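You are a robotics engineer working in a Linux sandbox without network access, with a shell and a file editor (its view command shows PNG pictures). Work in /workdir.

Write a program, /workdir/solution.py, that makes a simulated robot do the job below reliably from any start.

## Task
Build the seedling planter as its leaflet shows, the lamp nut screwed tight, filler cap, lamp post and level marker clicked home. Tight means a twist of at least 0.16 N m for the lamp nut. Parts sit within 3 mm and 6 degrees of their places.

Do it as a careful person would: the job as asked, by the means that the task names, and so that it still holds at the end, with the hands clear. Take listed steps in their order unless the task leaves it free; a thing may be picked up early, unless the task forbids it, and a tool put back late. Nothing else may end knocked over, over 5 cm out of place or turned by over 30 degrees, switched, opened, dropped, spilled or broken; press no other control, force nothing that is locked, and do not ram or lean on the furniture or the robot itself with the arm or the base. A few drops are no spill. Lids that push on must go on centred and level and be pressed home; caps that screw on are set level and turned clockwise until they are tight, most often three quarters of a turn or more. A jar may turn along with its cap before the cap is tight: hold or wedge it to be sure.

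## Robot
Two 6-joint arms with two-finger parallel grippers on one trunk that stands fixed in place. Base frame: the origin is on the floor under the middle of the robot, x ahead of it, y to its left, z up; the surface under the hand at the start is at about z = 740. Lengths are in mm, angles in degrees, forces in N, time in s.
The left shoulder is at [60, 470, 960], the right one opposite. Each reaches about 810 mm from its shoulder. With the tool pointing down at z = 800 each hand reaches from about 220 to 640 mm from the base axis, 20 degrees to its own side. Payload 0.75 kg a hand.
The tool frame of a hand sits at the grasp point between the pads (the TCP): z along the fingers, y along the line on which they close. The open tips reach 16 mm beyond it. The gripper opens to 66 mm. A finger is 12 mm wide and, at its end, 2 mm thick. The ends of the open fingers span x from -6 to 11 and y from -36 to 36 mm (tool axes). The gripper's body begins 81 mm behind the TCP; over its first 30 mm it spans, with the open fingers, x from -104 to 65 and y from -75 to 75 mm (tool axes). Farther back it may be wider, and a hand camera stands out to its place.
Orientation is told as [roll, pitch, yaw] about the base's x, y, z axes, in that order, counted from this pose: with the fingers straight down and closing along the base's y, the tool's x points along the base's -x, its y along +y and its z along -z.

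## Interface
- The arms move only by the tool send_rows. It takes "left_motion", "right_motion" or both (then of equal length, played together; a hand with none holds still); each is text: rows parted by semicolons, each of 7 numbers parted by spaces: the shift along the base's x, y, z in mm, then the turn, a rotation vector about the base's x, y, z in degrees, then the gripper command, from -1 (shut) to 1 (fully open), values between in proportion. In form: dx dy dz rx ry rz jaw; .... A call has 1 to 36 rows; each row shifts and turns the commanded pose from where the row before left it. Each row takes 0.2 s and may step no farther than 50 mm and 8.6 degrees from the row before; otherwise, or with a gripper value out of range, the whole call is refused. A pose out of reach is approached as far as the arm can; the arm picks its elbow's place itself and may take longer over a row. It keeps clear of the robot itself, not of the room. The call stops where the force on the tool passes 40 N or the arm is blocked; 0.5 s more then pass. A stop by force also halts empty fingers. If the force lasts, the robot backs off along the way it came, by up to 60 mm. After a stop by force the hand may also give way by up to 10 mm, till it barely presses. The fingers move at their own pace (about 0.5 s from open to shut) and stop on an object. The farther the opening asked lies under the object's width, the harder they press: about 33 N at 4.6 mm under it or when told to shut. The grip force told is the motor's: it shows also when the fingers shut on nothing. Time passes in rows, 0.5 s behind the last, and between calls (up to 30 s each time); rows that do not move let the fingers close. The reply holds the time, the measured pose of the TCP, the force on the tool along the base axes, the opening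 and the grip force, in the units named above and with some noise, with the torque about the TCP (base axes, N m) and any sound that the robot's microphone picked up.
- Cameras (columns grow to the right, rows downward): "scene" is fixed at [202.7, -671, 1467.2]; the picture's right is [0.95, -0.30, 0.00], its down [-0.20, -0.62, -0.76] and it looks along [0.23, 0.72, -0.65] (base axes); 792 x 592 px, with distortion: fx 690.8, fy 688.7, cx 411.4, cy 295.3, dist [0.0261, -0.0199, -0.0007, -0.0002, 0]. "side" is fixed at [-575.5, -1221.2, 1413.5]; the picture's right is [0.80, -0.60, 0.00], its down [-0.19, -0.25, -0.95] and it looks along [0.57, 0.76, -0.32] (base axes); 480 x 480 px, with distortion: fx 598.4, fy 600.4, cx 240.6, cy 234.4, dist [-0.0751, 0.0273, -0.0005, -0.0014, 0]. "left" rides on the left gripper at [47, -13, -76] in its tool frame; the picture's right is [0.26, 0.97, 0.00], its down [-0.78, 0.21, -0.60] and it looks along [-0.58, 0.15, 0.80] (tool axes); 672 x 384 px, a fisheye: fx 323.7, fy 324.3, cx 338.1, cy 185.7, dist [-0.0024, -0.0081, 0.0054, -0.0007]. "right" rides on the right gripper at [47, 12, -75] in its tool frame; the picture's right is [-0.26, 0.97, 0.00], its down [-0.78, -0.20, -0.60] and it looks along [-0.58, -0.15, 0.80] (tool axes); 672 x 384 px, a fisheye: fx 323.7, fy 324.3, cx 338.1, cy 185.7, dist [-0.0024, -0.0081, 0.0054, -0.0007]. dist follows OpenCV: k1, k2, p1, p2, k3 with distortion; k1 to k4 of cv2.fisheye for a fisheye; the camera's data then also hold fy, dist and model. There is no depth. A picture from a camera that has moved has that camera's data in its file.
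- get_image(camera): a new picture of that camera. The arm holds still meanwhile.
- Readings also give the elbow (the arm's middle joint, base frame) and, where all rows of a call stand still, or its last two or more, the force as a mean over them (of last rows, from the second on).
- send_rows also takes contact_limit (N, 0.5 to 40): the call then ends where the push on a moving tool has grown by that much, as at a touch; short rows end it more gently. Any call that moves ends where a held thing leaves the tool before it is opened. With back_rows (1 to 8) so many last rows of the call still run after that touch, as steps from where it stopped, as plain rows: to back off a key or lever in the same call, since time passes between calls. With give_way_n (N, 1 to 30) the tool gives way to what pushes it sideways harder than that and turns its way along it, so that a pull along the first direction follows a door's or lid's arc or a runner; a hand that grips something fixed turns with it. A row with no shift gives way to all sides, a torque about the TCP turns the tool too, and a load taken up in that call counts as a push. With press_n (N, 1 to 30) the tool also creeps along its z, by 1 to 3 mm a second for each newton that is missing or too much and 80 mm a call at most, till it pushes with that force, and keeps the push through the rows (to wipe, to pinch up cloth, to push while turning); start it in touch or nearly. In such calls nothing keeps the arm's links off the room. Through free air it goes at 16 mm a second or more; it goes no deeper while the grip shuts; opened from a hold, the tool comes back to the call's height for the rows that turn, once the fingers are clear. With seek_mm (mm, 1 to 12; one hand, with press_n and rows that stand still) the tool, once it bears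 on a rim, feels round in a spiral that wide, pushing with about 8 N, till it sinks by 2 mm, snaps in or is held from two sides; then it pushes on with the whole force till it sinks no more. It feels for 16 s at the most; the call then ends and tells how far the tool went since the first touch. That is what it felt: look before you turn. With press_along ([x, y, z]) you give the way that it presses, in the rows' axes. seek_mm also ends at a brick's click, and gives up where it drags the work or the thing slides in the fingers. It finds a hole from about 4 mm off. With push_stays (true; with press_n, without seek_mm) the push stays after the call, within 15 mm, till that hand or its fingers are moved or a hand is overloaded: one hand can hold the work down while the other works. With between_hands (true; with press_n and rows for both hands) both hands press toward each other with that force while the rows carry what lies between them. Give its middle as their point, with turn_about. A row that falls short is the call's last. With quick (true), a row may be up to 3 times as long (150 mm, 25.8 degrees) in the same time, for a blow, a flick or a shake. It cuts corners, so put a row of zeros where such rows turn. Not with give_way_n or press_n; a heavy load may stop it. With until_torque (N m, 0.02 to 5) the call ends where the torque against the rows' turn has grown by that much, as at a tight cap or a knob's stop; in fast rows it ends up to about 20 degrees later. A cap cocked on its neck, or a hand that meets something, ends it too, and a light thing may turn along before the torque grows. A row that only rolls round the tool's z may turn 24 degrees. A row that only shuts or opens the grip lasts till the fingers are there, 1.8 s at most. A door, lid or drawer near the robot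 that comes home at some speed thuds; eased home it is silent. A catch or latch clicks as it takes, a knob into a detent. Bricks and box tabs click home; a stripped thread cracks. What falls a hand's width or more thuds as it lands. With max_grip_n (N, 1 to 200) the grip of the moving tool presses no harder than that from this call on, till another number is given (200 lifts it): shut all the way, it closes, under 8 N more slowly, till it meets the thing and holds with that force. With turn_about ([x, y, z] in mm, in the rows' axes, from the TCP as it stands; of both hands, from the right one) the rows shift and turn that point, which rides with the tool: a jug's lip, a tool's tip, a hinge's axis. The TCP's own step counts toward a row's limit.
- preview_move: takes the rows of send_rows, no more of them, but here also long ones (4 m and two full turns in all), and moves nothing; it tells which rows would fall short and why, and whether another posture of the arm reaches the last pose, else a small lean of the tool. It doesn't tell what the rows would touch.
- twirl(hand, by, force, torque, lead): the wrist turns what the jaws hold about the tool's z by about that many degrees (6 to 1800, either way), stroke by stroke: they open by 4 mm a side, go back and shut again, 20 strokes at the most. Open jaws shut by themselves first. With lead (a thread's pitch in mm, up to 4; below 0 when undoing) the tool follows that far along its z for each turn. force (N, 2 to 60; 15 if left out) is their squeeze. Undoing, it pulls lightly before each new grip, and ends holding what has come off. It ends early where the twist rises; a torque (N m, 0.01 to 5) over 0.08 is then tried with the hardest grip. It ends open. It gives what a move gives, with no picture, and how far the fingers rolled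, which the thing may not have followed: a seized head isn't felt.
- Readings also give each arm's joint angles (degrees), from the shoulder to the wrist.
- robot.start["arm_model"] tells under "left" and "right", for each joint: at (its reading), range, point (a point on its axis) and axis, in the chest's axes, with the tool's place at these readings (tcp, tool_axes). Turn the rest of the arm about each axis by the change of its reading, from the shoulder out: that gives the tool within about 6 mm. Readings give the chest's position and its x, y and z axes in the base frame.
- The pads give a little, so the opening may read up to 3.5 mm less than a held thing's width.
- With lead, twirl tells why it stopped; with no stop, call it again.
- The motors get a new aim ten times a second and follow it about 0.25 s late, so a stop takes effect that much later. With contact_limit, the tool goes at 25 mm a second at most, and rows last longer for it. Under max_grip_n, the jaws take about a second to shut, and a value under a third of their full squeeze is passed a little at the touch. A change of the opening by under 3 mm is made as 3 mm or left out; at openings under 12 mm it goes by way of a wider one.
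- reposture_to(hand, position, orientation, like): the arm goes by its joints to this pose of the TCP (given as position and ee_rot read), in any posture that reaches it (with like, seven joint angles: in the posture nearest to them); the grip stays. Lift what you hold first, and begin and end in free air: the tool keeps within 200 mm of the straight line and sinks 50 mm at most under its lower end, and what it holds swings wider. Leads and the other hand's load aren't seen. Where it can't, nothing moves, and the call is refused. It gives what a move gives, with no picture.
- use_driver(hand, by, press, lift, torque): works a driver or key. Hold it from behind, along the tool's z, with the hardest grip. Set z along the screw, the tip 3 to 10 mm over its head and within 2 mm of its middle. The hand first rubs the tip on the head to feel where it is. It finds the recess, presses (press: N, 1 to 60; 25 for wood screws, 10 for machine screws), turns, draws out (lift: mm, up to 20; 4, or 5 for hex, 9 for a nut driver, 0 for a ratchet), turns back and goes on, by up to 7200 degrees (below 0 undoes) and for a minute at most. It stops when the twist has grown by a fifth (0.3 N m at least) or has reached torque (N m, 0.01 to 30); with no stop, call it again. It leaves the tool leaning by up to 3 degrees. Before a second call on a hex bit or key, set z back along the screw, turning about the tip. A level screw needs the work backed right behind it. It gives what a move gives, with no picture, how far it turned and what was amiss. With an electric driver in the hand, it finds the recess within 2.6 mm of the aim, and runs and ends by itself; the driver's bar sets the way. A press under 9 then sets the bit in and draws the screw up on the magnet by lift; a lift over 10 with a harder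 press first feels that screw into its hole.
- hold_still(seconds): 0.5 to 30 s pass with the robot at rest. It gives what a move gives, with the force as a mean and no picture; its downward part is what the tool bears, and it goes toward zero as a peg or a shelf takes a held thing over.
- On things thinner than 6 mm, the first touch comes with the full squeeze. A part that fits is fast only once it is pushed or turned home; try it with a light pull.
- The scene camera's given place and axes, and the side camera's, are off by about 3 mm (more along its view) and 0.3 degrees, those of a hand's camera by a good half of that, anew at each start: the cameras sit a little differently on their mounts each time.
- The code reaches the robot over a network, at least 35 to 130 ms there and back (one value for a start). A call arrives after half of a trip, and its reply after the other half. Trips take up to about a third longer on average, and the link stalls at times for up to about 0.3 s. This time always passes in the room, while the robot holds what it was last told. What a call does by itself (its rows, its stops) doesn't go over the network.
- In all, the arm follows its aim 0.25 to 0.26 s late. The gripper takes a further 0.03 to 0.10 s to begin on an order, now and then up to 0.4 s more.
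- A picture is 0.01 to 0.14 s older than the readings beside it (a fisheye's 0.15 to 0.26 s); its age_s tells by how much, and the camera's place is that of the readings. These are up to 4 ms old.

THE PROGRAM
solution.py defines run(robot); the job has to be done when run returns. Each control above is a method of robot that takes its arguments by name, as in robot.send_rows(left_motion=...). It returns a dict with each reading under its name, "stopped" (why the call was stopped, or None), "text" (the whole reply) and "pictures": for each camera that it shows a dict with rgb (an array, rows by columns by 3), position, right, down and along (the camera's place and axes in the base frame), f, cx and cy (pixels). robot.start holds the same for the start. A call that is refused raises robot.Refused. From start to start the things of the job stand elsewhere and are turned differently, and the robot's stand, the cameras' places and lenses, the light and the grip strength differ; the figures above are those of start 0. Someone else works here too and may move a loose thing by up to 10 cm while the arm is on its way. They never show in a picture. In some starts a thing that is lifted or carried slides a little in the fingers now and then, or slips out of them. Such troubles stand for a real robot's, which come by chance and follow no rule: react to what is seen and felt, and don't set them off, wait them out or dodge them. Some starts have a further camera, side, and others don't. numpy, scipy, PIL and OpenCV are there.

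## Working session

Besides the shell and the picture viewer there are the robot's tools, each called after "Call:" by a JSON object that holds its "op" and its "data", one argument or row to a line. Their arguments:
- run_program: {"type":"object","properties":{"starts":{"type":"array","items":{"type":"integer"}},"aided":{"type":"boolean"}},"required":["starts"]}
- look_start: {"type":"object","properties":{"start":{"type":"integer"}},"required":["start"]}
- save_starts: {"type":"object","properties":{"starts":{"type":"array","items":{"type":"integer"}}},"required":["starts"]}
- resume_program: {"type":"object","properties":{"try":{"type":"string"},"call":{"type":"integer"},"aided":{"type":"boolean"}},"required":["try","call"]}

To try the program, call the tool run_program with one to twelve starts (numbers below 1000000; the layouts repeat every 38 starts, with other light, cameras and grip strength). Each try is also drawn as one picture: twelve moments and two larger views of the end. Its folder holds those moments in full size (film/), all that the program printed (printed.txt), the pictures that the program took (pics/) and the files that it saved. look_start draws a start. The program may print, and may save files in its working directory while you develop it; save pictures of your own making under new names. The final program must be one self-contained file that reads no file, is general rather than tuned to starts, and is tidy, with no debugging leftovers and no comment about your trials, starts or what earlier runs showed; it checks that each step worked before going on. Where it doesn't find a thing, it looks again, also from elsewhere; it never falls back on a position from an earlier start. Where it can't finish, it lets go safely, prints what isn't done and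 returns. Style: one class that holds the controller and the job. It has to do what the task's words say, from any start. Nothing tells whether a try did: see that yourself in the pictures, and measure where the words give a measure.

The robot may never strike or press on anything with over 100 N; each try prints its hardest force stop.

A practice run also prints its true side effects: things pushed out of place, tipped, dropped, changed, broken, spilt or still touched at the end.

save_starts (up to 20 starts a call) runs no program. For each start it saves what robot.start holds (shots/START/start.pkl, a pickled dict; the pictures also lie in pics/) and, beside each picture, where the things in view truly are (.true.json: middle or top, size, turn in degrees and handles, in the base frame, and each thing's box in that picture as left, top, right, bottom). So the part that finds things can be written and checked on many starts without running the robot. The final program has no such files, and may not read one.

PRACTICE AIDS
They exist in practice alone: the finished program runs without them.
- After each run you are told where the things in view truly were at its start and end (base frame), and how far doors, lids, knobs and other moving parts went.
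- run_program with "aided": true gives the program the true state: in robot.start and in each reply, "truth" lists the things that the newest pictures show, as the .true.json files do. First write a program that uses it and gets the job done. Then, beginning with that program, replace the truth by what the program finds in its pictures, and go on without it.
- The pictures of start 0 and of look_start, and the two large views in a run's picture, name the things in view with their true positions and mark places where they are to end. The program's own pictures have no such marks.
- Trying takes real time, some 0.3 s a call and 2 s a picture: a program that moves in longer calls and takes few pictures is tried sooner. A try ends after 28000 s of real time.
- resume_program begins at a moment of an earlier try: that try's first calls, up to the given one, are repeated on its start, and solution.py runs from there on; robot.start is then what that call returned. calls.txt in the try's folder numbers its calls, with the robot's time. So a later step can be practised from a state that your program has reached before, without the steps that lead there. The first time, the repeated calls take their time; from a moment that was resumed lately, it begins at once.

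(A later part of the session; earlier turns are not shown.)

Call:
{"op": "run_program", "data": {
  "starts": [127,128,129,130,131,132,133,134,135,136,137,138],
  "aided": true
}}

```text
start 127: the program ran to its end; ended at 1012 s after 602 calls; force stops 0; side effects: none; picture: runs/046_start127/film.png
truly, at the start (base frame, mm): planter trough middle [588.0, 31.0, 771.0], turned -97.0 degrees; water pump middle [352.0, 52.0, 765.0], turned -112.0 degrees; level float middle [406.0, 127.0, 782.0], turned -129.0 degrees; planter deck middle [554.0, 290.0, 757.0], turned 4.0 degrees; net pot middle [360.0, 318.0, 760.0], turned -97.0 degrees; seedling plug middle [564.0, 537.0, 770.0], turned -83.0 degrees; grow dome middle [424.0, -377.0, 760.0], turned -119.0 degrees; net pot middle [459.0, 435.0, 760.0], turned -129.0 degrees; seedling plug middle [378.0, 417.0, 770.0], turned -57.0 degrees; grow dome middle [522.0, -385.0, 760.0], turned -68.0 degrees; net pot middle [532.0, 433.0, 760.0], turned -84.0 degrees; seedling plug middle [594.0, 481.0, 770.0], turned 9.0 degrees; grow dome middle [603.0, -371.0, 760.0], turned -92.0 degrees; net pot middle [767.0, 307.0, 760.0], turned -62.0 degrees; seedling plug middle [654.0, 487.0, 770.0], turned 88.0 degrees; grow dome middle [697.0, -401.0, 760.0], turned -74.0 degrees
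truly, at the end (base frame, mm): planter trough middle [388.0, 2.0, 771.0], turned 179.0 degrees; level float middle [282.0, -10.0, 788.0], turned -128.0 degrees; planter deck middle [387.0, 20.0, 813.0], turned 179.0 degrees; net pot middle [283.0, 44.0, 794.0], turned -104.0 degrees; seedling plug middle [352.0, 42.0, 806.0], turned -85.0 degrees; grow dome middle [283.0, 44.0, 826.0], turned -120.0 degrees; net pot middle [352.0, 42.0, 794.0], turned -132.0 degrees; seedling plug middle [284.0, 44.0, 806.0], turned -68.0 degrees; grow dome middle [352.0, 42.0, 826.0], turned -68.0 degrees; net pot middle [421.0, 42.0, 794.0], turned -84.0 degrees; seedling plug middle [422.0, 42.0, 806.0], turned 5.0 degrees; grow dome middle [422.0, 42.0, 826.0], turned -93.0 degrees; net pot middle [492.0, 43.0, 794.0], turned -166.0 degrees; seedling plug middle [492.0, 42.0, 806.0], turned 105.0 degrees; grow dome middle [492.0, 43.0, 826.0], turned -43.0 degrees; grow lamp middle [388.0, -4.0, 931.0], turned 179.0 degrees
The planter is built.

start 128: the program ran to its end; ended at 1004 s after 569 calls; force stops 1, the hardest at 41 N; side effects: eb neon tipped; pl dome0 on the floor; pl plug2 on the floor; pl dome2 on the floor; pl dome3 on the floor; eb neon was pushed out of place; picture: runs/046_start128/film.png
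truly, at the start (base frame, mm): planter trough middle [555.0, 32.0, 771.0], turned -88.0 degrees; water pump middle [365.0, 58.0, 765.0], turned -68.0 degrees; level float middle [408.0, 124.0, 782.0], turned -67.0 degrees; planter deck middle [500.0, 262.0, 757.0], turned -2.0 degrees; net pot middle [359.0, 378.0, 760.0], turned -85.0 degrees; seedling plug middle [327.0, 463.0, 770.0], turned -52.0 degrees; grow dome middle [434.0, -342.0, 760.0], turned -112.0 degrees; net pot middle [515.0, 403.0, 760.0], turned -81.0 degrees; seedling plug middle [433.0, 462.0, 770.0], turned -30.0 degrees; grow dome middle [510.0, -372.0, 760.0], turned -78.0 degrees; net pot middle [596.0, 384.0, 760.0], turned -68.0 degrees; seedling plug middle [703.0, 341.0, 770.0], turned -12.0 degrees; grow dome middle [587.0, -411.0, 760.0], turned -82.0 degrees; net pot middle [757.0, 275.0, 760.0], turned -65.0 degrees; seedling plug middle [649.0, 488.0, 770.0], turned 52.0 degrees; grow dome middle [740.0, -383.0, 760.0], turned -92.0 degrees
truly, at the end (base frame, mm): planter trough middle [817.0, 399.0, 826.0], turned 40.0 degrees; water pump middle [324.0, 592.0, 753.0], turned -155.0 degrees; level float middle [611.0, 134.0, 776.0], turned -14.0 degrees; planter deck middle [687.0, 223.0, 780.0], turned -155.0 degrees; net pot middle [573.0, 183.0, 764.0], turned -78.0 degrees; seedling plug middle [491.0, -551.0, 753.0], turned -176.0 degrees; grow dome middle [254.0, 574.0, 20.0], turned -77.0 degrees; net pot middle [588.0, 462.0, 758.0], turned 177.0 degrees; seedling plug middle [310.0, -393.0, 753.0], turned -72.0 degrees; grow dome middle [234.0, -392.0, 763.0], turned 162.0 degrees; net pot middle [7.0, 627.0, 839.0], turned -66.0 degrees; seedling plug middle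 [-1852.0, -628.0, 13.0], turned 124.0 degrees; grow dome middle [-332.0, 94.0, 23.0], turned -146.0 degrees; net pot middle [365.0, -471.0, 758.0], turned -113.0 degrees; seedling plug middle [206.0, 243.0, 753.0], turned 4.0 degrees; grow dome middle [279.0, -4030.0, 23.0], turned 110.0 degrees
Trouble: the nut is not seen on the post.
Trouble: the nut is not seen on the post.
Trouble: the nut is not seen on the post.
Trouble: the nut is not seen on the post.
Trouble: the nut is not seen on the post.
Trouble: the nut is not seen on the post.
Not done: tighten the nut.

start 129: the program ran to its end; ended at 1057 s after 604 calls; force stops 0; side effects: none; picture: runs/046_start129/film.png
truly, at the start (base frame, mm): planter trough middle [594.0, 30.0, 771.0], turned -87.0 degrees; water pump middle [349.0, 102.0, 765.0], turned -63.0 degrees; level float middle [414.0, 69.0, 782.0], turned -115.0 degrees; planter deck middle [476.0, 294.0, 757.0], turned -3.0 degrees; net pot middle [373.0, 410.0, 760.0], turned -82.0 degrees; seedling plug middle [389.0, 489.0, 770.0], turned -67.0 degrees; grow dome middle [424.0, -367.0, 760.0], turned -94.0 degrees; net pot middle [501.0, 404.0, 760.0], turned -85.0 degrees; seedling plug middle [507.0, 465.0, 770.0], turned -40.0 degrees; grow dome middle [521.0, -398.0, 760.0], turned -119.0 degrees; net pot middle [678.0, 290.0, 760.0], turned -87.0 degrees; seedling plug middle [584.0, 510.0, 770.0], turned -18.0 degrees; grow dome middle [610.0, -362.0, 760.0], turned -88.0 degrees; net pot middle [670.0, 407.0, 760.0], turned -85.0 degrees; seedling plug middle [773.0, 406.0, 770.0], turned 32.0 degrees; grow dome middle [777.0, -300.0, 760.0], turned -66.0 degrees
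truly, at the end (base frame, mm): planter trough middle [393.0, -2.0, 771.0], turned -180.0 degrees; water pump middle [439.0, -12.0, 771.0], turned 0.0 degrees; level float middle [288.0, -14.0, 788.0], turned -114.0 degrees; planter deck middle [394.0, 17.0, 813.0], turned -180.0 degrees; net pot middle [289.0, 39.0, 794.0], turned -77.0 degrees; seedling plug middle [289.0, 39.0, 806.0], turned -60.0 degrees; grow dome middle [289.0, 39.0, 826.0], turned -99.0 degrees; net pot middle [358.0, 39.0, 794.0], turned -75.0 degrees; seedling plug middle [358.0, 39.0, 806.0], turned -29.0 degrees; grow dome middle [358.0, 39.0, 826.0], turned -118.0 degrees; net pot middle [499.0, 38.0, 794.0], turned -105.0 degrees; seedling plug middle [427.0, 37.0, 806.0], turned -19.0 degrees; grow dome middle [427.0, 37.0, 826.0], turned -88.0 degrees; net pot middle [428.0, 38.0, 794.0], turned -75.0 degrees; seedling plug middle [499.0, 38.0, 806.0], turned 29.0 degrees; grow dome middle [499.0, 39.0, 826.0], turned 25.0 degrees
The planter is built.

start 130: the program ran to its end; ended at 1092 s after 642 calls; force stops 0; side effects: none; picture: runs/046_start130/film.png
truly, at the start (base frame, mm): planter trough middle [578.0, 41.0, 771.0], turned -79.0 degrees; water pump middle [425.0, 188.0, 765.0], turned -73.0 degrees; level float middle [404.0, 109.0, 782.0], turned -63.0 degrees; planter deck middle [555.0, 285.0, 757.0], turned 0.0 degrees; net pot middle [396.0, 399.0, 760.0], turned -55.0 degrees; seedling plug middle [300.0, 466.0, 770.0], turned -118.0 degrees; grow dome middle [347.0, -379.0, 760.0], turned -76.0 degrees; net pot middle [507.0, 416.0, 760.0], turned -83.0 degrees; seedling plug middle [437.0, 502.0, 770.0], turned -60.0 degrees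; grow dome middle [471.0, -391.0, 760.0], turned -72.0 degrees; net pot middle [584.0, 411.0, 760.0], turned -95.0 degrees; seedling plug middle [552.0, 523.0, 770.0], turned 36.0 degrees; grow dome middle [588.0, -380.0, 760.0], turned -97.0 degrees; net pot middle [744.0, 356.0, 760.0], turned -93.0 degrees; seedling plug middle [711.0, 470.0, 770.0], turned 28.0 degrees; grow dome middle [693.0, -380.0, 760.0], turned -106.0 degrees
truly, at the end (base frame, mm): planter trough middle [401.0, 14.0, 771.0], turned -179.0 degrees; water pump middle [447.0, 5.0, 771.0], turned 0.0 degrees; level float middle [296.0, 2.0, 788.0], turned -61.0 degrees; planter deck middle [401.0, 33.0, 813.0], turned -179.0 degrees; net pot middle [295.0, 52.0, 794.0], turned -48.0 degrees; seedling plug middle [295.0, 52.0, 806.0], turned -115.0 degrees; grow dome middle [294.0, 52.0, 826.0], turned -75.0 degrees; net pot middle [364.0, 53.0, 794.0], turned -74.0 degrees; seedling plug middle [364.0, 53.0, 806.0], turned -57.0 degrees; grow dome middle [364.0, 52.0, 826.0], turned -87.0 degrees; net pot middle [435.0, 55.0, 794.0], turned -95.0 degrees; seedling plug middle [435.0, 55.0, 806.0], turned 35.0 degrees; grow dome middle [436.0, 55.0, 826.0], turned -96.0 degrees; net pot middle [505.0, 56.0, 794.0], turned -121.0 degrees; seedling plug middle [506.0, 56.0, 806.0], turned 32.0 degrees; grow dome middle [505.0, 56.0, 826.0], turned -30.0 degrees
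The planter is built.

start 131: the program ran to its end; ended at 1074 s after 617 calls; force stops 0; side effects: none; picture: runs/046_start131/film.png
truly, at the start (base frame, mm): planter trough middle [545.0, 48.0, 771.0], turned -90.0 degrees; water pump middle [371.0, 60.0, 765.0], turned -76.0 degrees; level float middle [422.0, 124.0, 782.0], turned -57.0 degrees; planter deck middle [508.0, 275.0, 757.0], turned -1.0 degrees; net pot middle [392.0, 431.0, 760.0], turned -104.0 degrees; seedling plug middle [316.0, 359.0, 770.0], turned -124.0 degrees; grow dome middle [352.0, -300.0, 760.0], turned -122.0 degrees; net pot middle [501.0, 391.0, 760.0], turned -90.0 degrees; seedling plug middle [523.0, 503.0, 770.0], turned -9.0 degrees; grow dome middle [478.0, -408.0, 760.0], turned -69.0 degrees; net pot middle [563.0, 394.0, 760.0], turned -110.0 degrees; seedling plug middle [455.0, 498.0, 770.0], turned -13.0 degrees; grow dome middle [580.0, -399.0, 760.0], turned -96.0 degrees; net pot middle [694.0, 398.0, 760.0], turned -96.0 degrees; seedling plug middle [783.0, 349.0, 770.0], turned 82.0 degrees; grow dome middle [760.0, -247.0, 760.0], turned -54.0 degrees
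truly, at the end (base frame, mm): planter trough middle [390.0, 6.0, 771.0], turned -178.0 degrees; water pump middle [435.0, -3.0, 771.0], turned -178.0 degrees; level float middle [286.0, -9.0, 788.0], turned -54.0 degrees; planter deck middle [389.0, 24.0, 813.0], turned -178.0 degrees; net pot middle [283.0, 42.0, 794.0], turned -103.0 degrees; seedling plug middle [284.0, 42.0, 806.0], turned -127.0 degrees; grow dome middle [284.0, 42.0, 826.0], turned -121.0 degrees; net pot middle [354.0, 45.0, 794.0], turned -92.0 degrees; seedling plug middle [424.0, 47.0, 806.0], turned -7.0 degrees; grow dome middle [354.0, 45.0, 826.0], turned -69.0 degrees; net pot middle [423.0, 47.0, 794.0], turned -107.0 degrees; seedling plug middle [354.0, 45.0, 806.0], turned -15.0 degrees; grow dome middle [424.0, 47.0, 826.0], turned -93.0 degrees; net pot middle [494.0, 49.0, 794.0], turned -133.0 degrees; seedling plug middle [493.0, 49.0, 806.0], turned -21.0 degrees; grow dome middle [493.0, 49.0, 826.0], turned 9.0 degrees
Trouble: the marker is not where it was.
The planter is built.

start 132: the program ran to its end; ended at 1039 s after 619 calls; force stops 0; side effects: none; picture: runs/046_start132/film.png
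truly, at the start (base frame, mm): planter trough middle [577.0, 53.0, 771.0], turned -90.0 degrees; water pump middle [357.0, 106.0, 765.0], turned -59.0 degrees; level float middle [441.0, 138.0, 782.0], turned -82.0 degrees; planter deck middle [534.0, 297.0, 757.0], turned 3.0 degrees; net pot middle [409.0, 435.0, 760.0], turned -91.0 degrees; seedling plug middle [329.0, 433.0, 770.0], turned -94.0 degrees; grow dome middle [436.0, -373.0, 760.0], turned -69.0 degrees; net pot middle [491.0, 417.0, 760.0], turned -109.0 degrees; seedling plug middle [509.0, 488.0, 770.0], turned -49.0 degrees; grow dome middle [521.0, -383.0, 760.0], turned -79.0 degrees; net pot middle [585.0, 432.0, 760.0], turned -116.0 degrees; seedling plug middle [589.0, 504.0, 770.0], turned 11.0 degrees; grow dome middle [610.0, -373.0, 760.0], turned -85.0 degrees; net pot middle [682.0, 406.0, 760.0], turned -76.0 degrees; seedling plug middle [739.0, 395.0, 770.0], turned 93.0 degrees; grow dome middle [726.0, -236.0, 760.0], turned -77.0 degrees
truly, at the end (base frame, mm): planter trough middle [398.0, 10.0, 771.0], turned -178.0 degrees; water pump middle [443.0, 2.0, 771.0], turned 1.0 degrees; level float middle [293.0, -4.0, 788.0], turned -78.0 degrees; planter deck middle [396.0, 28.0, 813.0], turned -178.0 degrees; net pot middle [291.0, 46.0, 794.0], turned -91.0 degrees; seedling plug middle [291.0, 46.0, 806.0], turned -92.0 degrees; grow dome middle [291.0, 45.0, 826.0], turned -67.0 degrees; net pot middle [359.0, 47.0, 794.0], turned -103.0 degrees; seedling plug middle [360.0, 47.0, 806.0], turned -44.0 degrees; grow dome middle [359.0, 46.0, 826.0], turned -78.0 degrees; net pot middle [430.0, 50.0, 794.0], turned -110.0 degrees; seedling plug middle [430.0, 50.0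, 806.0], turned 16.0 degrees; grow dome middle [430.0, 50.0, 826.0], turned -88.0 degrees; net pot middle [500.0, 53.0, 794.0], turned -74.0 degrees; seedling plug middle [500.0, 54.0, 806.0], turned 50.0 degrees; grow dome middle [500.0, 54.0, 826.0], turned -120.0 degrees
Trouble: the cap is not where it was.
Trouble: the cap has been moved.
Trouble: the nut is not seen on the post.
Trouble: the nut is not seen on the post.
Trouble: the nut is not seen on the post.
Trouble: the nut is not seen on the post.
Trouble: the nut is not seen on the post.
Trouble: the nut is not seen on the post.
Not done: tighten the nut.

start 133: the program ran to its end; ended at 1058 s after 611 calls; force stops 0; side effects: none; picture: runs/046_start133/film.png
truly, at the start (base frame, mm): planter trough middle [578.0, 39.0, 771.0], turned -92.0 degrees; water pump middle [398.0, 142.0, 765.0], turned -86.0 degrees; level float middle [419.0, 59.0, 782.0], turned -76.0 degrees; planter deck middle [533.0, 267.0, 757.0], turned 2.0 degrees; net pot middle [327.0, 390.0, 760.0], turned -125.0 degrees; seedling plug middle [448.0, 513.0, 770.0], turned -71.0 degrees; grow dome middle [321.0, -284.0, 760.0], turned -117.0 degrees; net pot middle [516.0, 387.0, 760.0], turned -110.0 degrees; seedling plug middle [520.0, 503.0, 770.0], turned -61.0 degrees; grow dome middle [414.0, -363.0, 760.0], turned -102.0 degrees; net pot middle [588.0, 408.0, 760.0], turned -95.0 degrees; seedling plug middle [596.0, 510.0, 770.0], turned 6.0 degrees; grow dome middle [570.0, -410.0, 760.0], turned -89.0 degrees; net pot middle [693.0, 436.0, 760.0], turned -91.0 degrees; seedling plug middle [755.0, 361.0, 770.0], turned 26.0 degrees; grow dome middle [741.0, -374.0, 760.0], turned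 -84.0 degrees
truly, at the end (base frame, mm): planter trough middle [395.0, 0.0, 771.0], turned -180.0 degrees; water pump middle [440.0, -10.0, 771.0], turned 0.0 degrees; level float middle [289.0, -13.0, 788.0], turned -74.0 degrees; planter deck middle [395.0, 19.0, 813.0], turned -180.0 degrees; net pot middle [290.0, 41.0, 794.0], turned -125.0 degrees; seedling plug middle [291.0, 41.0, 806.0], turned -66.0 degrees; grow dome middle [290.0, 42.0, 826.0], turned -116.0 degrees; net pot middle [360.0, 40.0, 794.0], turned -106.0 degrees; seedling plug middle [360.0, 40.0, 806.0], turned -56.0 degrees; grow dome middle [360.0, 40.0, 826.0], turned -117.0 degrees; net pot middle [430.0, 40.0, 794.0], turned -96.0 degrees; seedling plug middle [431.0, 40.0, 806.0], turned 10.0 degrees; grow dome middle [431.0, 40.0, 826.0], turned -89.0 degrees; net pot middle [501.0, 42.0, 794.0], turned -92.0 degrees; seedling plug middle [501.0, 41.0, 806.0], turned 27.0 degrees; grow dome middle [501.0, 42.0, 826.0], turned -25.0 degrees
The planter is built.

start 134: the program ran to its end; ended at 992 s after 562 calls; force stops 0; side effects: none; picture: runs/046_start134/film.png
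truly, at the start (base frame, mm): planter trough middle [580.0, 27.0, 771.0], turned -91.0 degrees; water pump middle [436.0, 138.0, 765.0], turned -87.0 degrees; level float middle [374.0, 39.0, 782.0], turned -93.0 degrees; planter deck middle [503.0, 284.0, 757.0], turned 6.0 degrees; net pot middle [422.0, 419.0, 760.0], turned -127.0 degrees; seedling plug middle [313.0, 348.0, 770.0], turned -107.0 degrees; grow dome middle [452.0, -419.0, 760.0], turned -92.0 degrees; net pot middle [507.0, 449.0, 760.0], turned -90.0 degrees; seedling plug middle [530.0, 513.0, 770.0], turned -17.0 degrees; grow dome middle [481.0, -355.0, 760.0], turned -89.0 degrees; net pot middle [600.0, 422.0, 760.0], turned -75.0 degrees; seedling plug middle [594.0, 486.0, 770.0], turned -21.0 degrees; grow dome middle [605.0, -396.0, 760.0], turned -77.0 degrees; net pot middle [687.0, 420.0, 760.0], turned -81.0 degrees; seedling plug middle [709.0, 501.0, 770.0], turned 74.0 degrees; grow dome middle [751.0, -340.0, 760.0], turned -52.0 degrees
truly, at the end (base frame, mm): planter trough middle [391.0, -3.0, 771.0], turned 178.0 degrees; water pump middle [435.0, -14.0, 771.0], turned -1.0 degrees; level float middle [285.0, -11.0, 788.0], turned -95.0 degrees; planter deck middle [391.0, 15.0, 813.0], turned 178.0 degrees; net pot middle [286.0, 40.0, 794.0], turned -125.0 degrees; seedling plug middle [286.0, 40.0, 806.0], turned -98.0 degrees; grow dome middle [286.0, 40.0, 826.0], turned -94.0 degrees; net pot middle [356.0, 38.0, 794.0], turned -86.0 degrees; seedling plug middle [356.0, 39.0, 806.0], turned -13.0 degrees; grow dome middle [356.0, 39.0, 826.0], turned -86.0 degrees; net pot middle [425.0, 35.0, 794.0], turned -77.0 degrees; seedling plug middle [426.0, 34.0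, 806.0], turned -22.0 degrees; grow dome middle [425.0, 35.0, 826.0], turned -74.0 degrees; net pot middle [497.0, 33.0, 794.0], turned -79.0 degrees; seedling plug middle [497.0, 33.0, 806.0], turned 46.0 degrees; grow dome middle [498.0, 33.0, 826.0], turned -10.0 degrees
The planter is built.

start 135: the program ran to its end; ended at 1090 s after 613 calls; force stops 0; side effects: none; picture: runs/046_start135/film.png
truly, at the start (base frame, mm): planter trough middle [558.0, 63.0, 771.0], turned -88.0 degrees; water pump middle [440.0, 158.0, 765.0], turned -70.0 degrees; level float middle [397.0, 83.0, 782.0], turned -100.0 degrees; planter deck middle [543.0, 297.0, 757.0], turned -2.0 degrees; net pot middle [329.0, 370.0, 760.0], turned -94.0 degrees; seedling plug middle [353.0, 482.0, 770.0], turned -108.0 degrees; grow dome middle [382.0, -352.0, 760.0], turned -106.0 degrees; net pot middle [481.0, 399.0, 760.0], turned -92.0 degrees; seedling plug middle [513.0, 478.0, 770.0], turned -10.0 degrees; grow dome middle [491.0, -366.0, 760.0], turned -81.0 degrees; net pot middle [577.0, 418.0, 760.0], turned -71.0 degrees; seedling plug middle [599.0, 477.0, 770.0], turned 16.0 degrees; grow dome middle [581.0, -380.0, 760.0], turned -102.0 degrees; net pot middle [736.0, 382.0, 760.0], turned -73.0 degrees; seedling plug middle [678.0, 478.0, 770.0], turned 49.0 degrees; grow dome middle [667.0, -391.0, 760.0], turned -126.0 degrees
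truly, at the end (base frame, mm): planter trough middle [388.0, -2.0, 771.0], turned 178.0 degrees; water pump middle [433.0, -14.0, 771.0], turned -3.0 degrees; level float middle [283.0, -9.0, 788.0], turned -101.0 degrees; planter deck middle [388.0, 17.0, 813.0], turned 178.0 degrees; net pot middle [284.0, 42.0, 794.0], turned -101.0 degrees; seedling plug middle [284.0, 42.0, 806.0], turned -114.0 degrees; grow dome middle [284.0, 42.0, 826.0], turned -108.0 degrees; net pot middle [355.0, 41.0, 794.0], turned -94.0 degrees; seedling plug middle [354.0, 41.0, 806.0], turned -10.0 degrees; grow dome middle [354.0, 41.0, 826.0], turned -83.0 degrees; net pot middle [423.0, 37.0, 794.0], turned -78.0 degrees; seedling plug middle [422.0, 37.0, 806.0], turned 13.0 degrees; grow dome middle [422.0, 36.0, 826.0], turned -103.0 degrees; net pot middle [493.0, 36.0, 794.0], turned -107.0 degrees; seedling plug middle [493.0, 36.0, 806.0], turned 16.0 degrees; grow dome middle [494.0, 36.0, 826.0], turned -127.0 degrees
Trouble: the cap is not where it was.
Trouble: the cap has been moved.
The planter is built.

start 136: the program ran to its end; ended at 985 s after 583 calls; force stops 0; side effects: none; picture: runs/046_start136/film.png
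truly, at the start (base frame, mm): planter trough middle [593.0, 48.0, 771.0], turned -93.0 degrees; water pump middle [468.0, 133.0, 765.0], turned -84.0 degrees; level float middle [428.0, 79.0, 782.0], turned -80.0 degrees; planter deck middle [550.0, 293.0, 757.0], turned 2.0 degrees; net pot middle [339.0, 273.0, 760.0], turned -128.0 degrees; seedling plug middle [471.0, 526.0, 770.0], turned -75.0 degrees; grow dome middle [352.0, -371.0, 760.0], turned -89.0 degrees; net pot middle [442.0, 405.0, 760.0], turned -81.0 degrees; seedling plug middle [515.0, 467.0, 770.0], turned -76.0 degrees; grow dome middle [448.0, -374.0, 760.0], turned -112.0 degrees; net pot middle [549.0, 411.0, 760.0], turned -89.0 degrees; seedling plug middle [603.0, 497.0, 770.0], turned 35.0 degrees; grow dome middle [572.0, -348.0, 760.0], turned -107.0 degrees; net pot middle [763.0, 335.0, 760.0], turned -114.0 degrees; seedling plug middle [702.0, 456.0, 770.0], turned 79.0 degrees; grow dome middle [762.0, -386.0, 760.0], turned -109.0 degrees
truly, at the end (base frame, mm): planter trough middle [393.0, 13.0, 771.0], turned -178.0 degrees; water pump middle [438.0, 5.0, 771.0], turned 2.0 degrees; level float middle [288.0, -2.0, 788.0], turned -78.0 degrees; planter deck middle [393.0, 31.0, 813.0], turned -178.0 degrees; net pot middle [288.0, 49.0, 794.0], turned -133.0 degrees; seedling plug middle [289.0, 49.0, 806.0], turned -80.0 degrees; grow dome middle [289.0, 49.0, 826.0], turned -88.0 degrees; net pot middle [356.0, 52.0, 794.0], turned -81.0 degrees; seedling plug middle [356.0, 52.0, 806.0], turned -79.0 degrees; grow dome middle [357.0, 53.0, 826.0], turned -126.0 degrees; net pot middle [426.0, 55.0, 794.0], turned -89.0 degrees; seedling plug middle [426.0,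 55.0, 806.0], turned 35.0 degrees; grow dome middle [426.0, 55.0, 826.0], turned -61.0 degrees; net pot middle [498.0, 56.0, 794.0], turned 140.0 degrees; seedling plug middle [497.0, 56.0, 806.0], turned 77.0 degrees; grow dome middle [497.0, 57.0, 826.0], turned -33.0 degrees
The planter is built.

start 137: the program ran to its end; ended at 1061 s after 596 calls; force stops 0; side effects: none; picture: runs/046_start137/film.png
truly, at the start (base frame, mm): planter trough middle [608.0, 51.0, 771.0], turned -97.0 degrees; water pump middle [469.0, 199.0, 765.0], turned -89.0 degrees; level float middle [404.0, 109.0, 782.0], turned -102.0 degrees; planter deck middle [631.0, 302.0, 757.0], turned 0.0 degrees; net pot middle [391.0, 341.0, 760.0], turned -59.0 degrees; seedling plug middle [314.0, 392.0, 770.0], turned -99.0 degrees; grow dome middle [426.0, -419.0, 760.0], turned -115.0 degrees; net pot middle [498.0, 401.0, 760.0], turned -105.0 degrees; seedling plug middle [410.0, 459.0, 770.0], turned -30.0 degrees; grow dome middle [526.0, -397.0, 760.0], turned -100.0 degrees; net pot middle [598.0, 432.0, 760.0], turned -96.0 degrees; seedling plug middle [553.0, 520.0, 770.0], turned -9.0 degrees; grow dome middle [603.0, -356.0, 760.0], turned -92.0 degrees; net pot middle [696.0, 406.0, 760.0], turned -109.0 degrees; seedling plug middle [795.0, 471.0, 770.0], turned 61.0 degrees; grow dome middle [741.0, -300.0, 760.0], turned -103.0 degrees
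truly, at the end (base frame, mm): planter trough middle [387.0, -1.0, 771.0], turned -180.0 degrees; water pump middle [432.0, -11.0, 771.0], turned -1.0 degrees; level float middle [281.0, -14.0, 788.0], turned -101.0 degrees; planter deck middle [387.0, 17.0, 813.0], turned -180.0 degrees; net pot middle [283.0, 39.0, 794.0], turned -56.0 degrees; seedling plug middle [283.0, 39.0, 806.0], turned -97.0 degrees; grow dome middle [282.0, 39.0, 826.0], turned -115.0 degrees; net pot middle [352.0, 38.0, 794.0], turned -105.0 degrees; seedling plug middle [352.0, 38.0, 806.0], turned -31.0 degrees; grow dome middle [352.0, 39.0, 826.0], turned -100.0 degrees; net pot middle [421.0, 39.0, 794.0], turned -97.0 degrees; seedling plug middle [421.0, 38.0, 806.0], turned -13.0 degrees; grow dome middle [422.0, 39.0, 826.0], turned -93.0 degrees; net pot middle [492.0, 40.0, 794.0], turned -124.0 degrees; seedling plug middle [492.0, 40.0, 806.0], turned -32.0 degrees; grow dome middle [493.0, 39.0, 826.0], turned -12.0 degrees
The planter is built.

start 138: the program ran to its end; ended at 995 s after 590 calls; force stops 0; side effects: none; picture: runs/046_start138/film.png
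truly, at the start (base frame, mm): planter trough middle [600.0, 52.0, 771.0], turned -87.0 degrees; water pump middle [429.0, 131.0, 765.0], turned -103.0 degrees; level float middle [411.0, 79.0, 782.0], turned -91.0 degrees; planter deck middle [613.0, 291.0, 757.0], turned 0.0 degrees; net pot middle [424.0, 340.0, 760.0], turned -117.0 degrees; seedling plug middle [319.0, 363.0, 770.0], turned -76.0 degrees; grow dome middle [405.0, -396.0, 760.0], turned -99.0 degrees; net pot middle [489.0, 421.0, 760.0], turned -85.0 degrees; seedling plug middle [425.0, 499.0, 770.0], turned -57.0 degrees; grow dome middle [514.0, -397.0, 760.0], turned -63.0 degrees; net pot middle [573.0, 445.0, 760.0], turned -67.0 degrees; seedling plug middle [489.0, 482.0, 770.0], turned 41.0 degrees; grow dome middle [610.0, -355.0, 760.0], turned -87.0 degrees; net pot middle [675.0, 408.0, 760.0], turned -114.0 degrees; seedling plug middle [791.0, 386.0, 770.0], turned 45.0 degrees; grow dome middle [774.0, -298.0, 760.0], turned -89.0 degrees
truly, at the end (base frame, mm): planter trough middle [394.0, 4.0, 771.0], turned 179.0 degrees; water pump middle [440.0, -6.0, 771.0], turned -1.0 degrees; level float middle [289.0, -7.0, 788.0], turned -90.0 degrees; planter deck middle [394.0, 23.0, 813.0], turned 179.0 degrees; net pot middle [289.0, 46.0, 794.0], turned -121.0 degrees; seedling plug middle [289.0, 46.0, 806.0], turned -82.0 degrees; grow dome middle [289.0, 47.0, 826.0], turned -98.0 degrees; net pot middle [358.0, 44.0, 794.0], turned -85.0 degrees; seedling plug middle [358.0, 45.0, 806.0], turned -56.0 degrees; grow dome middle [359.0, 45.0, 826.0], turned -63.0 degrees; net pot middle [428.0, 43.0, 794.0], turned -66.0 degrees; seedling plug middle [428.0, 43.0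, 806.0], turned 41.0 degrees; grow dome middle [428.0, 43.0, 826.0], turned -89.0 degrees; net pot middle [499.0, 43.0, 794.0], turned -160.0 degrees; seedling plug middle [499.0, 42.0, 806.0], turned -45.0 degrees; grow dome middle [499.0, 43.0, 826.0], turned 0.0 degrees
Trouble: the deck is not where it was.
The planter is built.
```

```bash
cd /workdir; awk '/CHECKPOINT fit_in nut/{f=1} f' runs/046_start128/dev.txt | cut -c1-210 | head -90
```

```text
#510 CHECKPOINT fit_in nut t=917 real 1829
#510 PICK nut (324.5,-226.1,740.2 y0.0 l0.0) right cost 0.0 tilt 0 [ 43.  25.  30.  -1.  33. 131.]
#511    drive r 31 mv [ -8.3 -23.3  77.6   0.  -54.9 174.9] err [-0.24  0.25 -0.13  0.2   0.23 -0.04] tcp [ 0.3 -1.1 -1.1] 
#512  look r nut[0.78/0.62/58] d=[ 0.   0.7 -0.  -0.  -0.   0. ]
#513    drive r 4 mv [ 0.3  4.   0.6 -0.1 -5.1  0.1] err [-0.28  0.09 -0.05 -0.05  0.13 -0.07] tcp [ 1.  -1.6 -0.4] 
#514    drive r 4 mv [ 0.3  2.9  0.2  0.  -3.3  0.1] err [-0.22 -0.13  0.19  0.29 -0.23 -0.24] tcp [ 0.4 -0.7  0.3] 
#515    drive r 1 mv [ 0.2  0.6 -0.2 -0.3 -0.3  0.2] err [-0.07  0.1  -0.18 -0.1  -0.04 -0.07] tcp [ 1.3  0.3 -0. ] 
#516    drive r 1 mv [ 0.1 -0.1  0.2  0.1  0.   0.1] err [-0.03 -0.24  0.05  0.29  0.02 -0.24] tcp [0.  0.5 1.4] 
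#517  grip 0 gap 28.8 F 33.2
#518    drive r 3 mv [ 0.  -3.5 -0.2 -0.   3.6  0. ] err [ 0.04  0.17 -0.2   0.21 -0.04 -0.16] tcp [ 0.3  1.3 -0.4] C F[-1.3, -1.4, -8.5] gap 28.8
#519  look r nut[0.97/0.73/36] d=[-0.2 -0.6 -0.5  1.1  0.3 -0. ]
#520    drive r 15 mv [  8.6  17.9 -76.9  -1.5  59.9   5.4] err [ 0.05 -0.22 -0.08  0.1   0.03  0.01] tcp [-0.7  0.5  2.4] 
#521  look r nut[] d=[ 0.  -0.1 -0.  -0.  -0.  -0. ] !post[] d=[-0.  -0.4 -0.   0.  -0.   0. ] head[0.94/0.83/72] d=[-0.1 -0.5 -0.  -0.  -0.1  0. ]
#522    drive r 3 mv [-0.  -0.1  3.2 -0.1 -2.8  0. ] err [-0.07  0.13  0.1  -0.05 -0.23 -0.05] tcp [ 1.  -0.1 -1.8] 
#523    drive r 1 mv [ 0.1 -0.1 -0.1  0.   0.2  0. ] err [-0.09  0.04 -0.86  0.09  0.54 -0.09] tcp [0.9 0.2 4.1] 
#524    drive r 1 mv [ 0.1 -0.   0.9 -0.1 -0.5  0.1] err [-0.09  0.06 -0.16  0.09 -0.05 -0.06] tcp [0.8 0.2 0.2] 
#525    drive r 4 mv [ 0.1  0.1  2.4 -0.1 -1.8  0.1] err [-0.08  0.27 -0.7   0.08  0.51 -0.03] tcp [0.7 0.1 1.1] C F[3.5, 1.7, 8.1] gap 28.8
#526  look r nut[] d=[-0.1 -0.   0.1 -0.  -0.   0. ] !post[] d=[-0.1 -0.2 -0.  -0.  -0.  -0. ] head[0.86/0.68/54] d=[-0.1 -0.2 -0.   0.   0.  -0. ]
#526  miss nut [-0.  -0.5 -0.3 -0.4  0.4 -0. ]
#527    drive r 4 mv [ 0.1 -0.2  1.1 -0.1 -0.9  0. ] err [-0.04  0.17 -1.01 -0.02  0.83 -0.02] tcp [0.6 0.  3.6] C F[15.5, 19.3, 8.2] gap 28.7
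#527  miss nut [ 0.1 -0.4 -0.3 -0.4  0.3 -0. ]
#528  grip 38 gap 37.7 F 0.0
#529    drive r 5 mv [  0.1   2.6 -13.4   0.1  10.7  -0.1] err [-0.03 -0.19  0.44  0.02 -0.19 -0.31] tcp [-0.1 -0.5 -0.4] C F[-16.7, -21.4, -9.9] gap 37.7
#530  look r nut[1.00/0.94/49] d=[-0.2 -0.4  0.2  1.3 -0.1  0. ] !post[] d=[ 0.1  0.1 -0.   0.  -0.   0. ] head[0.89/0.79/57] d=[ 0.1  0.  -0.  -0.   0.   0. ]
#530  miss nut [-0.2 -0.4  0.2  1.2 -0.1 -0. ]
#530 CHECKPOINT tighten  t=951 real 1904
#531    drive r 3 mv [-0.3 -2.4  8.3  0.7 -6.6  0. ] err [-0.09  0.74 -0.52 -0.1   0.45 -0.1 ] tcp [ 1.1 -0.5 -4.2] 
#533    roll to -148 at -147.9 twist -0.04 gap 45.6 z 993.3 
#533  miss nut [ -0.2  -0.4 182.8   1.2  -0.1  -0. ]
#534  look r nut[0.96/0.94/55] d=[-0.5 -0.2 -0.1  0.  -0.2  0.1] head[0.89/0.63/53] d=[-0.2 -0.2 -0.1 -0.  -0.   0.1]
#535    drive r 3 mv [ 0.  -1.5  7.1  0.1 -6.2  0. ] err [ 0.    0.7  -0.55 -0.07  0.46  0.07] tcp [ 0.3  0.1 -3.7] 
#536    drive r 1 mv [-0.  -0.7  0.6  0.1 -0.5 -0.1] err [ 0.    0.64 -0.34 -0.03  0.18 -0.03] tcp [ 0.4  0.4 -4.2] 
#537    drive r 1 mv [-0.  -0.6  0.3  0.  -0.2  0. ] err [ 0.01  0.35  0.34 -0.01  0.01 -0.11] tcp [-0.8 -0.8 -5.1] 
#538    drive r 1 mv [-0.  -0.4 -0.3  0.  -0.   0.1] err [ 0.05  0.25 -0.55 -0.02  0.41 -0.09] tcp [-0.1  0.6  0.5] 
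#539  grip 0 gap 28.5 F 33.0
   #541 send_rows STOP stopped in row 13 (right hand): the force on the tool passed its limit at 41 N (the readings are from after the stop); the commanded pose is now the measured one ['heard: pop, thud, thud,
#541    roll to 140 at 64.0 twist -0.02 gap 28.5 z 987.1 stopped in row 13 (right hand): the force on the tool passed its limit at 41 N (the readings are from after the stop); the commanded pose is now the meas
   #542 send_rows   ['heard: thud, thud, thud, thud']
#542    roll to 72 at 71.4 twist 0.04 gap 28.5 z 986.5 
   #543 send_rows   ['heard: thud, thud, thud, thud']
#543    roll to 140 at 139.5 twist 0.04 gap 28.5 z 982.8 
#544    roll to 147 at 146.9 twist 0.05 gap 28.5 z 981.8 
   #545 send_rows   ['heard: thud']
#545  grip 46 gap 45.5 F 0.1
#546    roll to -148 at -148.0 twist -0.01 gap 45.5 z 973.8 
#546  miss nut [ -0.2  -0.  182.8  -0.   -0.1   0. ]
#547  look r !nut[0.00/-0.00/40] d=[0. 0. 0. 0. 0. 0.] !head[0.00/-0.00/57] d=[0. 0. 0. 0. 0. 0.]
Trouble: the nut is not seen on the post.
#548    drive r 5 mv [-1.   1.5 -6.9 -5.   6.3 -0. ] err [ 0.11 -1.37  3.06  0.43 -2.55 -0.21] tcp [-2.4  1.  -3.1] 
#550    roll to -148 at -147.9 twist 0.02 gap 45.5 z 995.0 
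#550  miss nut [  0.   -0.  182.8   0.    0.    0. ]
#551  look r !nut[0.00/0.00/52] d=[0. 0. 0. 0. 0. 0.] !head[0.00/0.00/54] d=[0. 0. 0. 0. 0. 0.]
Trouble: the nut is not seen on the post.
#552    drive r 2 mv [-0.1  1.4 -2.4 -0.3  2.3 -0. ] err [ 0.06  0.07  0.24 -0.14 -0.34  0.15] tcp [ 0.2  0.5 -1.9] 
#554    roll to -148 at -147.8 twist 0.01 gap 45.5 z 996.1 
#554  miss nut [  0.   -0.  182.8   0.    0.    0. ]
#555  look r !nut[0.00/0.00/52] d=[0. 0. 0. 0. 0. 0.] !head[0.00/-0.00/54] d=[0. 0. 0. 0. 0. 0.]
Trouble: the nut is not seen on the post.
#556    drive r 1 mv [-0.1 -0.1  0.4  0.2 -0.3 -0. ] err [ 0.09  0.09 -0.08 -0.23  0.03  0.26] tcp [ 0.1  0.2 -0.4] 
#558    roll to -148 at -147.8 twist -0.00 gap 45.5 z 996.6 
#558  miss nut [  0.   -0.  182.8   0.    0.    0. ]
#559  look r !nut[0.00/-0.00/52] d=[0. 0. 0. 0. 0. 0.] !head[0.03/-0.00/55] d=[0. 0. 0. 0. 0. 0.]
Trouble: the nut is not seen on the post.
#560    drive r 1 mv [-0.1  0.1  0.1  0.2 -0.3 -0. ] err [ 0.08 -0.03 -0.32 -0.19  0.24  0.2 ] tcp [-0.   0.1  1.9] 
#562    roll to -148 at -147.7 twist -0.02 gap 45.5 z 996.9 
#562  miss nut [  0.   -0.  182.8   0.    0.    0. ]
#563  look r !nut[0.00/0.00/52] d=[0. 0. 0. 0. 0. 0.] !head[0.00/-0.00/54] d=[0. 0. 0. 0. 0. 0.]
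Trouble: the nut is not seen on the post.
#564    drive r 1 mv [-0.1  0.   0.4  0.1 -0.2 -0. ] err [ 0.04 -0.08  0.49 -0.08 -0.34  0.03] tcp [-0.2 -0.1 -1.8] 
#566    roll to -148 at -147.9 twist -0.02 gap 45.5 z 993.1 
#566  miss nut [  0.   -0.  182.8   0.    0.    0. ]
#567  look r !nut[0.00/0.00/53] d=[0. 0. 0. 0. 0. 0.] !head[0.00/0.00/53] d=[0. 0. 0. 0. 0. 0.]
Trouble: the nut is not seen on the post.
Not done: tighten the nut.
#568    drive r 31 mv [-39.9 -62.7  83.    0.3 -20.8 157.2] err [-0.12  0.57  0.3   0.16 -0.42  0.3 ] tcp [ 0.3  0.1 -3.8] 
#569    drive l 1 mv [-0.3  0.9 -0.4  0.3 -0.3 -0.1] err [ 0.13  0.75  0.06 -0.22  0.08  0.01] tcp [-0.2 -0.2 -3.3] 
#569 CHECKPOINT end t=1004 real 2022
trough(395.8,25.1,740.1 y-177.2 l0.1); deck(395.3,24.4,795.8 y-177.4 l0.0); head(398.7,-52.7,921.2 y-176.8 l2.6); post(399.5,-53.1,766.6 y-176.6 l0.3); pump(442.0,-0.1,746.4 y-177.6 l0.3); pot(290.0,41.2,774.9 
left off [-1.06 -0.2   0.97  4.57 -2.   -0.83] sag [ 0.    0.02 -0.05  0.06 -0.02  0.  ] shift [-4.52 -0.61  1.42] lag [-0.08 -0.15 -0.06 -0.48 -0.34 -0.3   0.12  0.93  0.48  0.11  0.17  0.19]
right off [-0.03  0.59 -0.32  1.    1.61  2.35] sag [ 0.   -0.04 -0.01  0.21  0.03  0.  ] shift [6.41 0.67 1.43] lag [-0.08 -0.16 -0.04 -0.27 -0.28 -0.3   0.17  1.11  0.26  0.08  0.1   0.12]
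```

```bash
cd /workdir; awk '/CHECKPOINT fit_in nut/{f=1} f' runs/046_start132/dev.txt | grep -v "  drive" | cut -c1-190 | head -100
```

```text
#553 CHECKPOINT fit_in nut t=946 real 1898
#553 PICK nut (261.6,-160.1,739.3 y0.2 l0.1) right cost 0.3 tilt 0 [  58.   27.   26.   -0.   37. -140.]
#555  look r nut[0.67/0.30/58] d=[-0.4  0.8 -0.  -0.  -0.  -0. ]
#560  grip 0 gap 27.4 F 33.7
#562  look r nut[0.90/0.39/31] d=[-0.8  0.3  0.5  0.4 -0.4 -0.1]
#564  look r nut[0.83/0.33/29] d=[ 0.  -0.   0.4  0.3 -0.5 -0. ] post[0.71/0.00/38] d=[-0.  -0.5 -0.3 -0.1  0.   0.1] head[0.90/0.56/65] d=[-0.   0.1 -0.1  0.2  0.   0.1]
#569  look r nut[] d=[ 0.   0.3  0.   0.   0.  -0. ] post[0.62/-0.16/45] d=[ 0.   0.2  0.  -0.   0.   0. ] head[0.91/0.57/62] d=[0.1 0.3 0.  0.  0.  0. ]
#569  miss nut [-1.4 -0.1 -0.3 -0.5  0.4  0.1]
#570  miss nut [-1.4 -0.3 -0.3 -0.3  0.2 -0.1]
#571  grip 38 gap 38.3 F 0.0
#573  look r nut[1.00/0.95/50] d=[ 0.2 -0.2  0.4  0.1 -0.7  0.2] post[0.71/0.00/35] d=[-0.1 -0.3  0.  -0.  -0.   0.2] head[0.89/0.61/59] d=[-0.1 -0.3 -0.1 -0.  -0.   0.1]
#573  miss nut [ 0.3  0.1  0.4  0.1 -0.7 -0. ]
#573 CHECKPOINT tighten  t=976 real 1967
#576    roll to -148 at -147.7 twist -0.03 gap 46.3 z 991.7 
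#576  miss nut [  0.3   0.1 183.    0.1  -0.7  -0. ]
#577  look r nut[1.00/0.91/55] d=[ 0.   0.   0.5 -0.  -0.1 -0. ] head[0.89/0.57/56] d=[ 0.1  0.1 -0.   0.   0.  -0.1]
#582  grip 0 gap 26.9 F 32.0
#584    roll to 140 at 139.8 twist 0.03 gap 26.9 z 971.5 
#585    roll to 148 at 147.5 twist 0.04 gap 26.9 z 970.0 
#586  grip 46 gap 46.0 F 0.1
#587    roll to -148 at -147.8 twist -0.04 gap 46.0 z 967.0 
#587  miss nut [ -0.   -0.1 183.4  -0.   -0.1   0. ]
#588  look r nut[1.00/0.58/56] d=[-0.2 -0.4 -0.1  0.1 -0.1  0.1] head[0.89/0.54/60] d=[-0.  -0.1  0.1  0.   0.   0.1]
#591  grip 0 gap 28.8 F 33.0
#593    roll to 140 at 139.8 twist 0.03 gap 28.8 z 973.2 
#594    roll to 148 at 147.6 twist 0.03 gap 28.8 z 976.5 
   #595 send_rows   ['heard: thud']
#595  grip 46 gap 45.8 F 0.0
#596    roll to -148 at -147.6 twist -0.02 gap 45.8 z 974.0 
#596  miss nut [ -0.1  -0.2 183.3   0.1  -0.    0. ]
#597  look r !nut[0.11/-0.04/56] d=[-0.1  0.1  0.  -0.  -0.  -0. ] head[0.93/0.56/58] d=[-0.1  0.1  0.   0.  -0.  -0. ]
Trouble: the nut is not seen on the post.
#600    roll to -148 at -147.5 twist 0.00 gap 45.8 z 1005.4 
#600  miss nut [  0.   -0.  183.3   0.    0.    0. ]
#601  look r !nut[0.06/0.00/53] d=[-0.2  0.  -0.  -0.  -0.   0.1] head[1.00/0.59/56] d=[-0.2  0.  -0.   0.  -0.   0.1]
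Trouble: the nut is not seen on the post.
#604    roll to -148 at -147.6 twist -0.01 gap 45.8 z 1002.3 
#604  miss nut [ -0.    0.  183.3   0.    0.    0. ]
#605  look r !nut[0.11/0.00/54] d=[ 0.  -0.3 -0.   0.  -0.   0. ] head[1.00/0.59/56] d=[ 0.  -0.3 -0.  -0.  -0.   0. ]
Trouble: the nut is not seen on the post.
#608    roll to -148 at -147.9 twist -0.06 gap 45.8 z 999.3 
#608  miss nut [  0.   -0.  183.3   0.    0.    0. ]
#609  look r !nut[0.07/0.01/55] d=[-0.   0.2  0.  -0.  -0.   0. ] head[0.94/0.56/56] d=[-0.   0.2  0.  -0.  -0.   0. ]
Trouble: the nut is not seen on the post.
#612    roll to -148 at -147.7 twist -0.00 gap 45.8 z 993.3 
#612  miss nut [  0.    0.  183.3   0.    0.    0. ]
#613  look r !nut[0.09/0.01/55] d=[ 0.2  0.2  0.  -0.  -0.  -0. ] head[0.92/0.57/55] d=[ 0.2  0.2  0.   0.  -0.  -0.1]
Trouble: the nut is not seen on the post.
#616    roll to -148 at -147.6 twist 0.00 gap 45.8 z 997.4 
#616  miss nut [ -0.    0.  183.3   0.    0.    0. ]
#617  look r !nut[0.11/0.00/55] d=[-0.3  0.1 -0.  -0.  -0.   0. ] head[1.00/0.59/56] d=[-0.3  0.1 -0.  -0.  -0.   0. ]
Trouble: the nut is not seen on the post.
Not done: tighten the nut.
#619 CHECKPOINT end t=1039 real 2090
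trough(399.6,23.5,739.8 y-178.3 l0.2); deck(399.8,22.9,798.3 y-178.3 l0.8); head(402.5,-55.1,921.4 y-178.4 l2.3); post(401.9,-54.4,766.2 y-178.4 l0.3); pump(445.8,-3.2,745.9 y-178.5 l0.7); p
left off [ 0.24  0.76 -0.71 -1.94  0.06 -1.53] sag [ 0.   -0.03 -0.05  0.04  0.22  0.  ] shift [2.15 0.45 1.03] lag [-0.08 -0.15 -0.08 -0.37 -0.35 -0.3   0.09  1.09  0.25  0.08  0.15  0.12]
right off [-0.53  0.34 -0.25  0.21  0.09  1.87] sag [ 0.   -0.   -0.02 -0.15 -0.01  0.  ] shift [-2.05 -2.83  0.5 ] lag [-0.08 -0.16 -0.06 -0.55 -0.23 -0.3   0.14  1.19  0.34  0.09  0.13  0.
```

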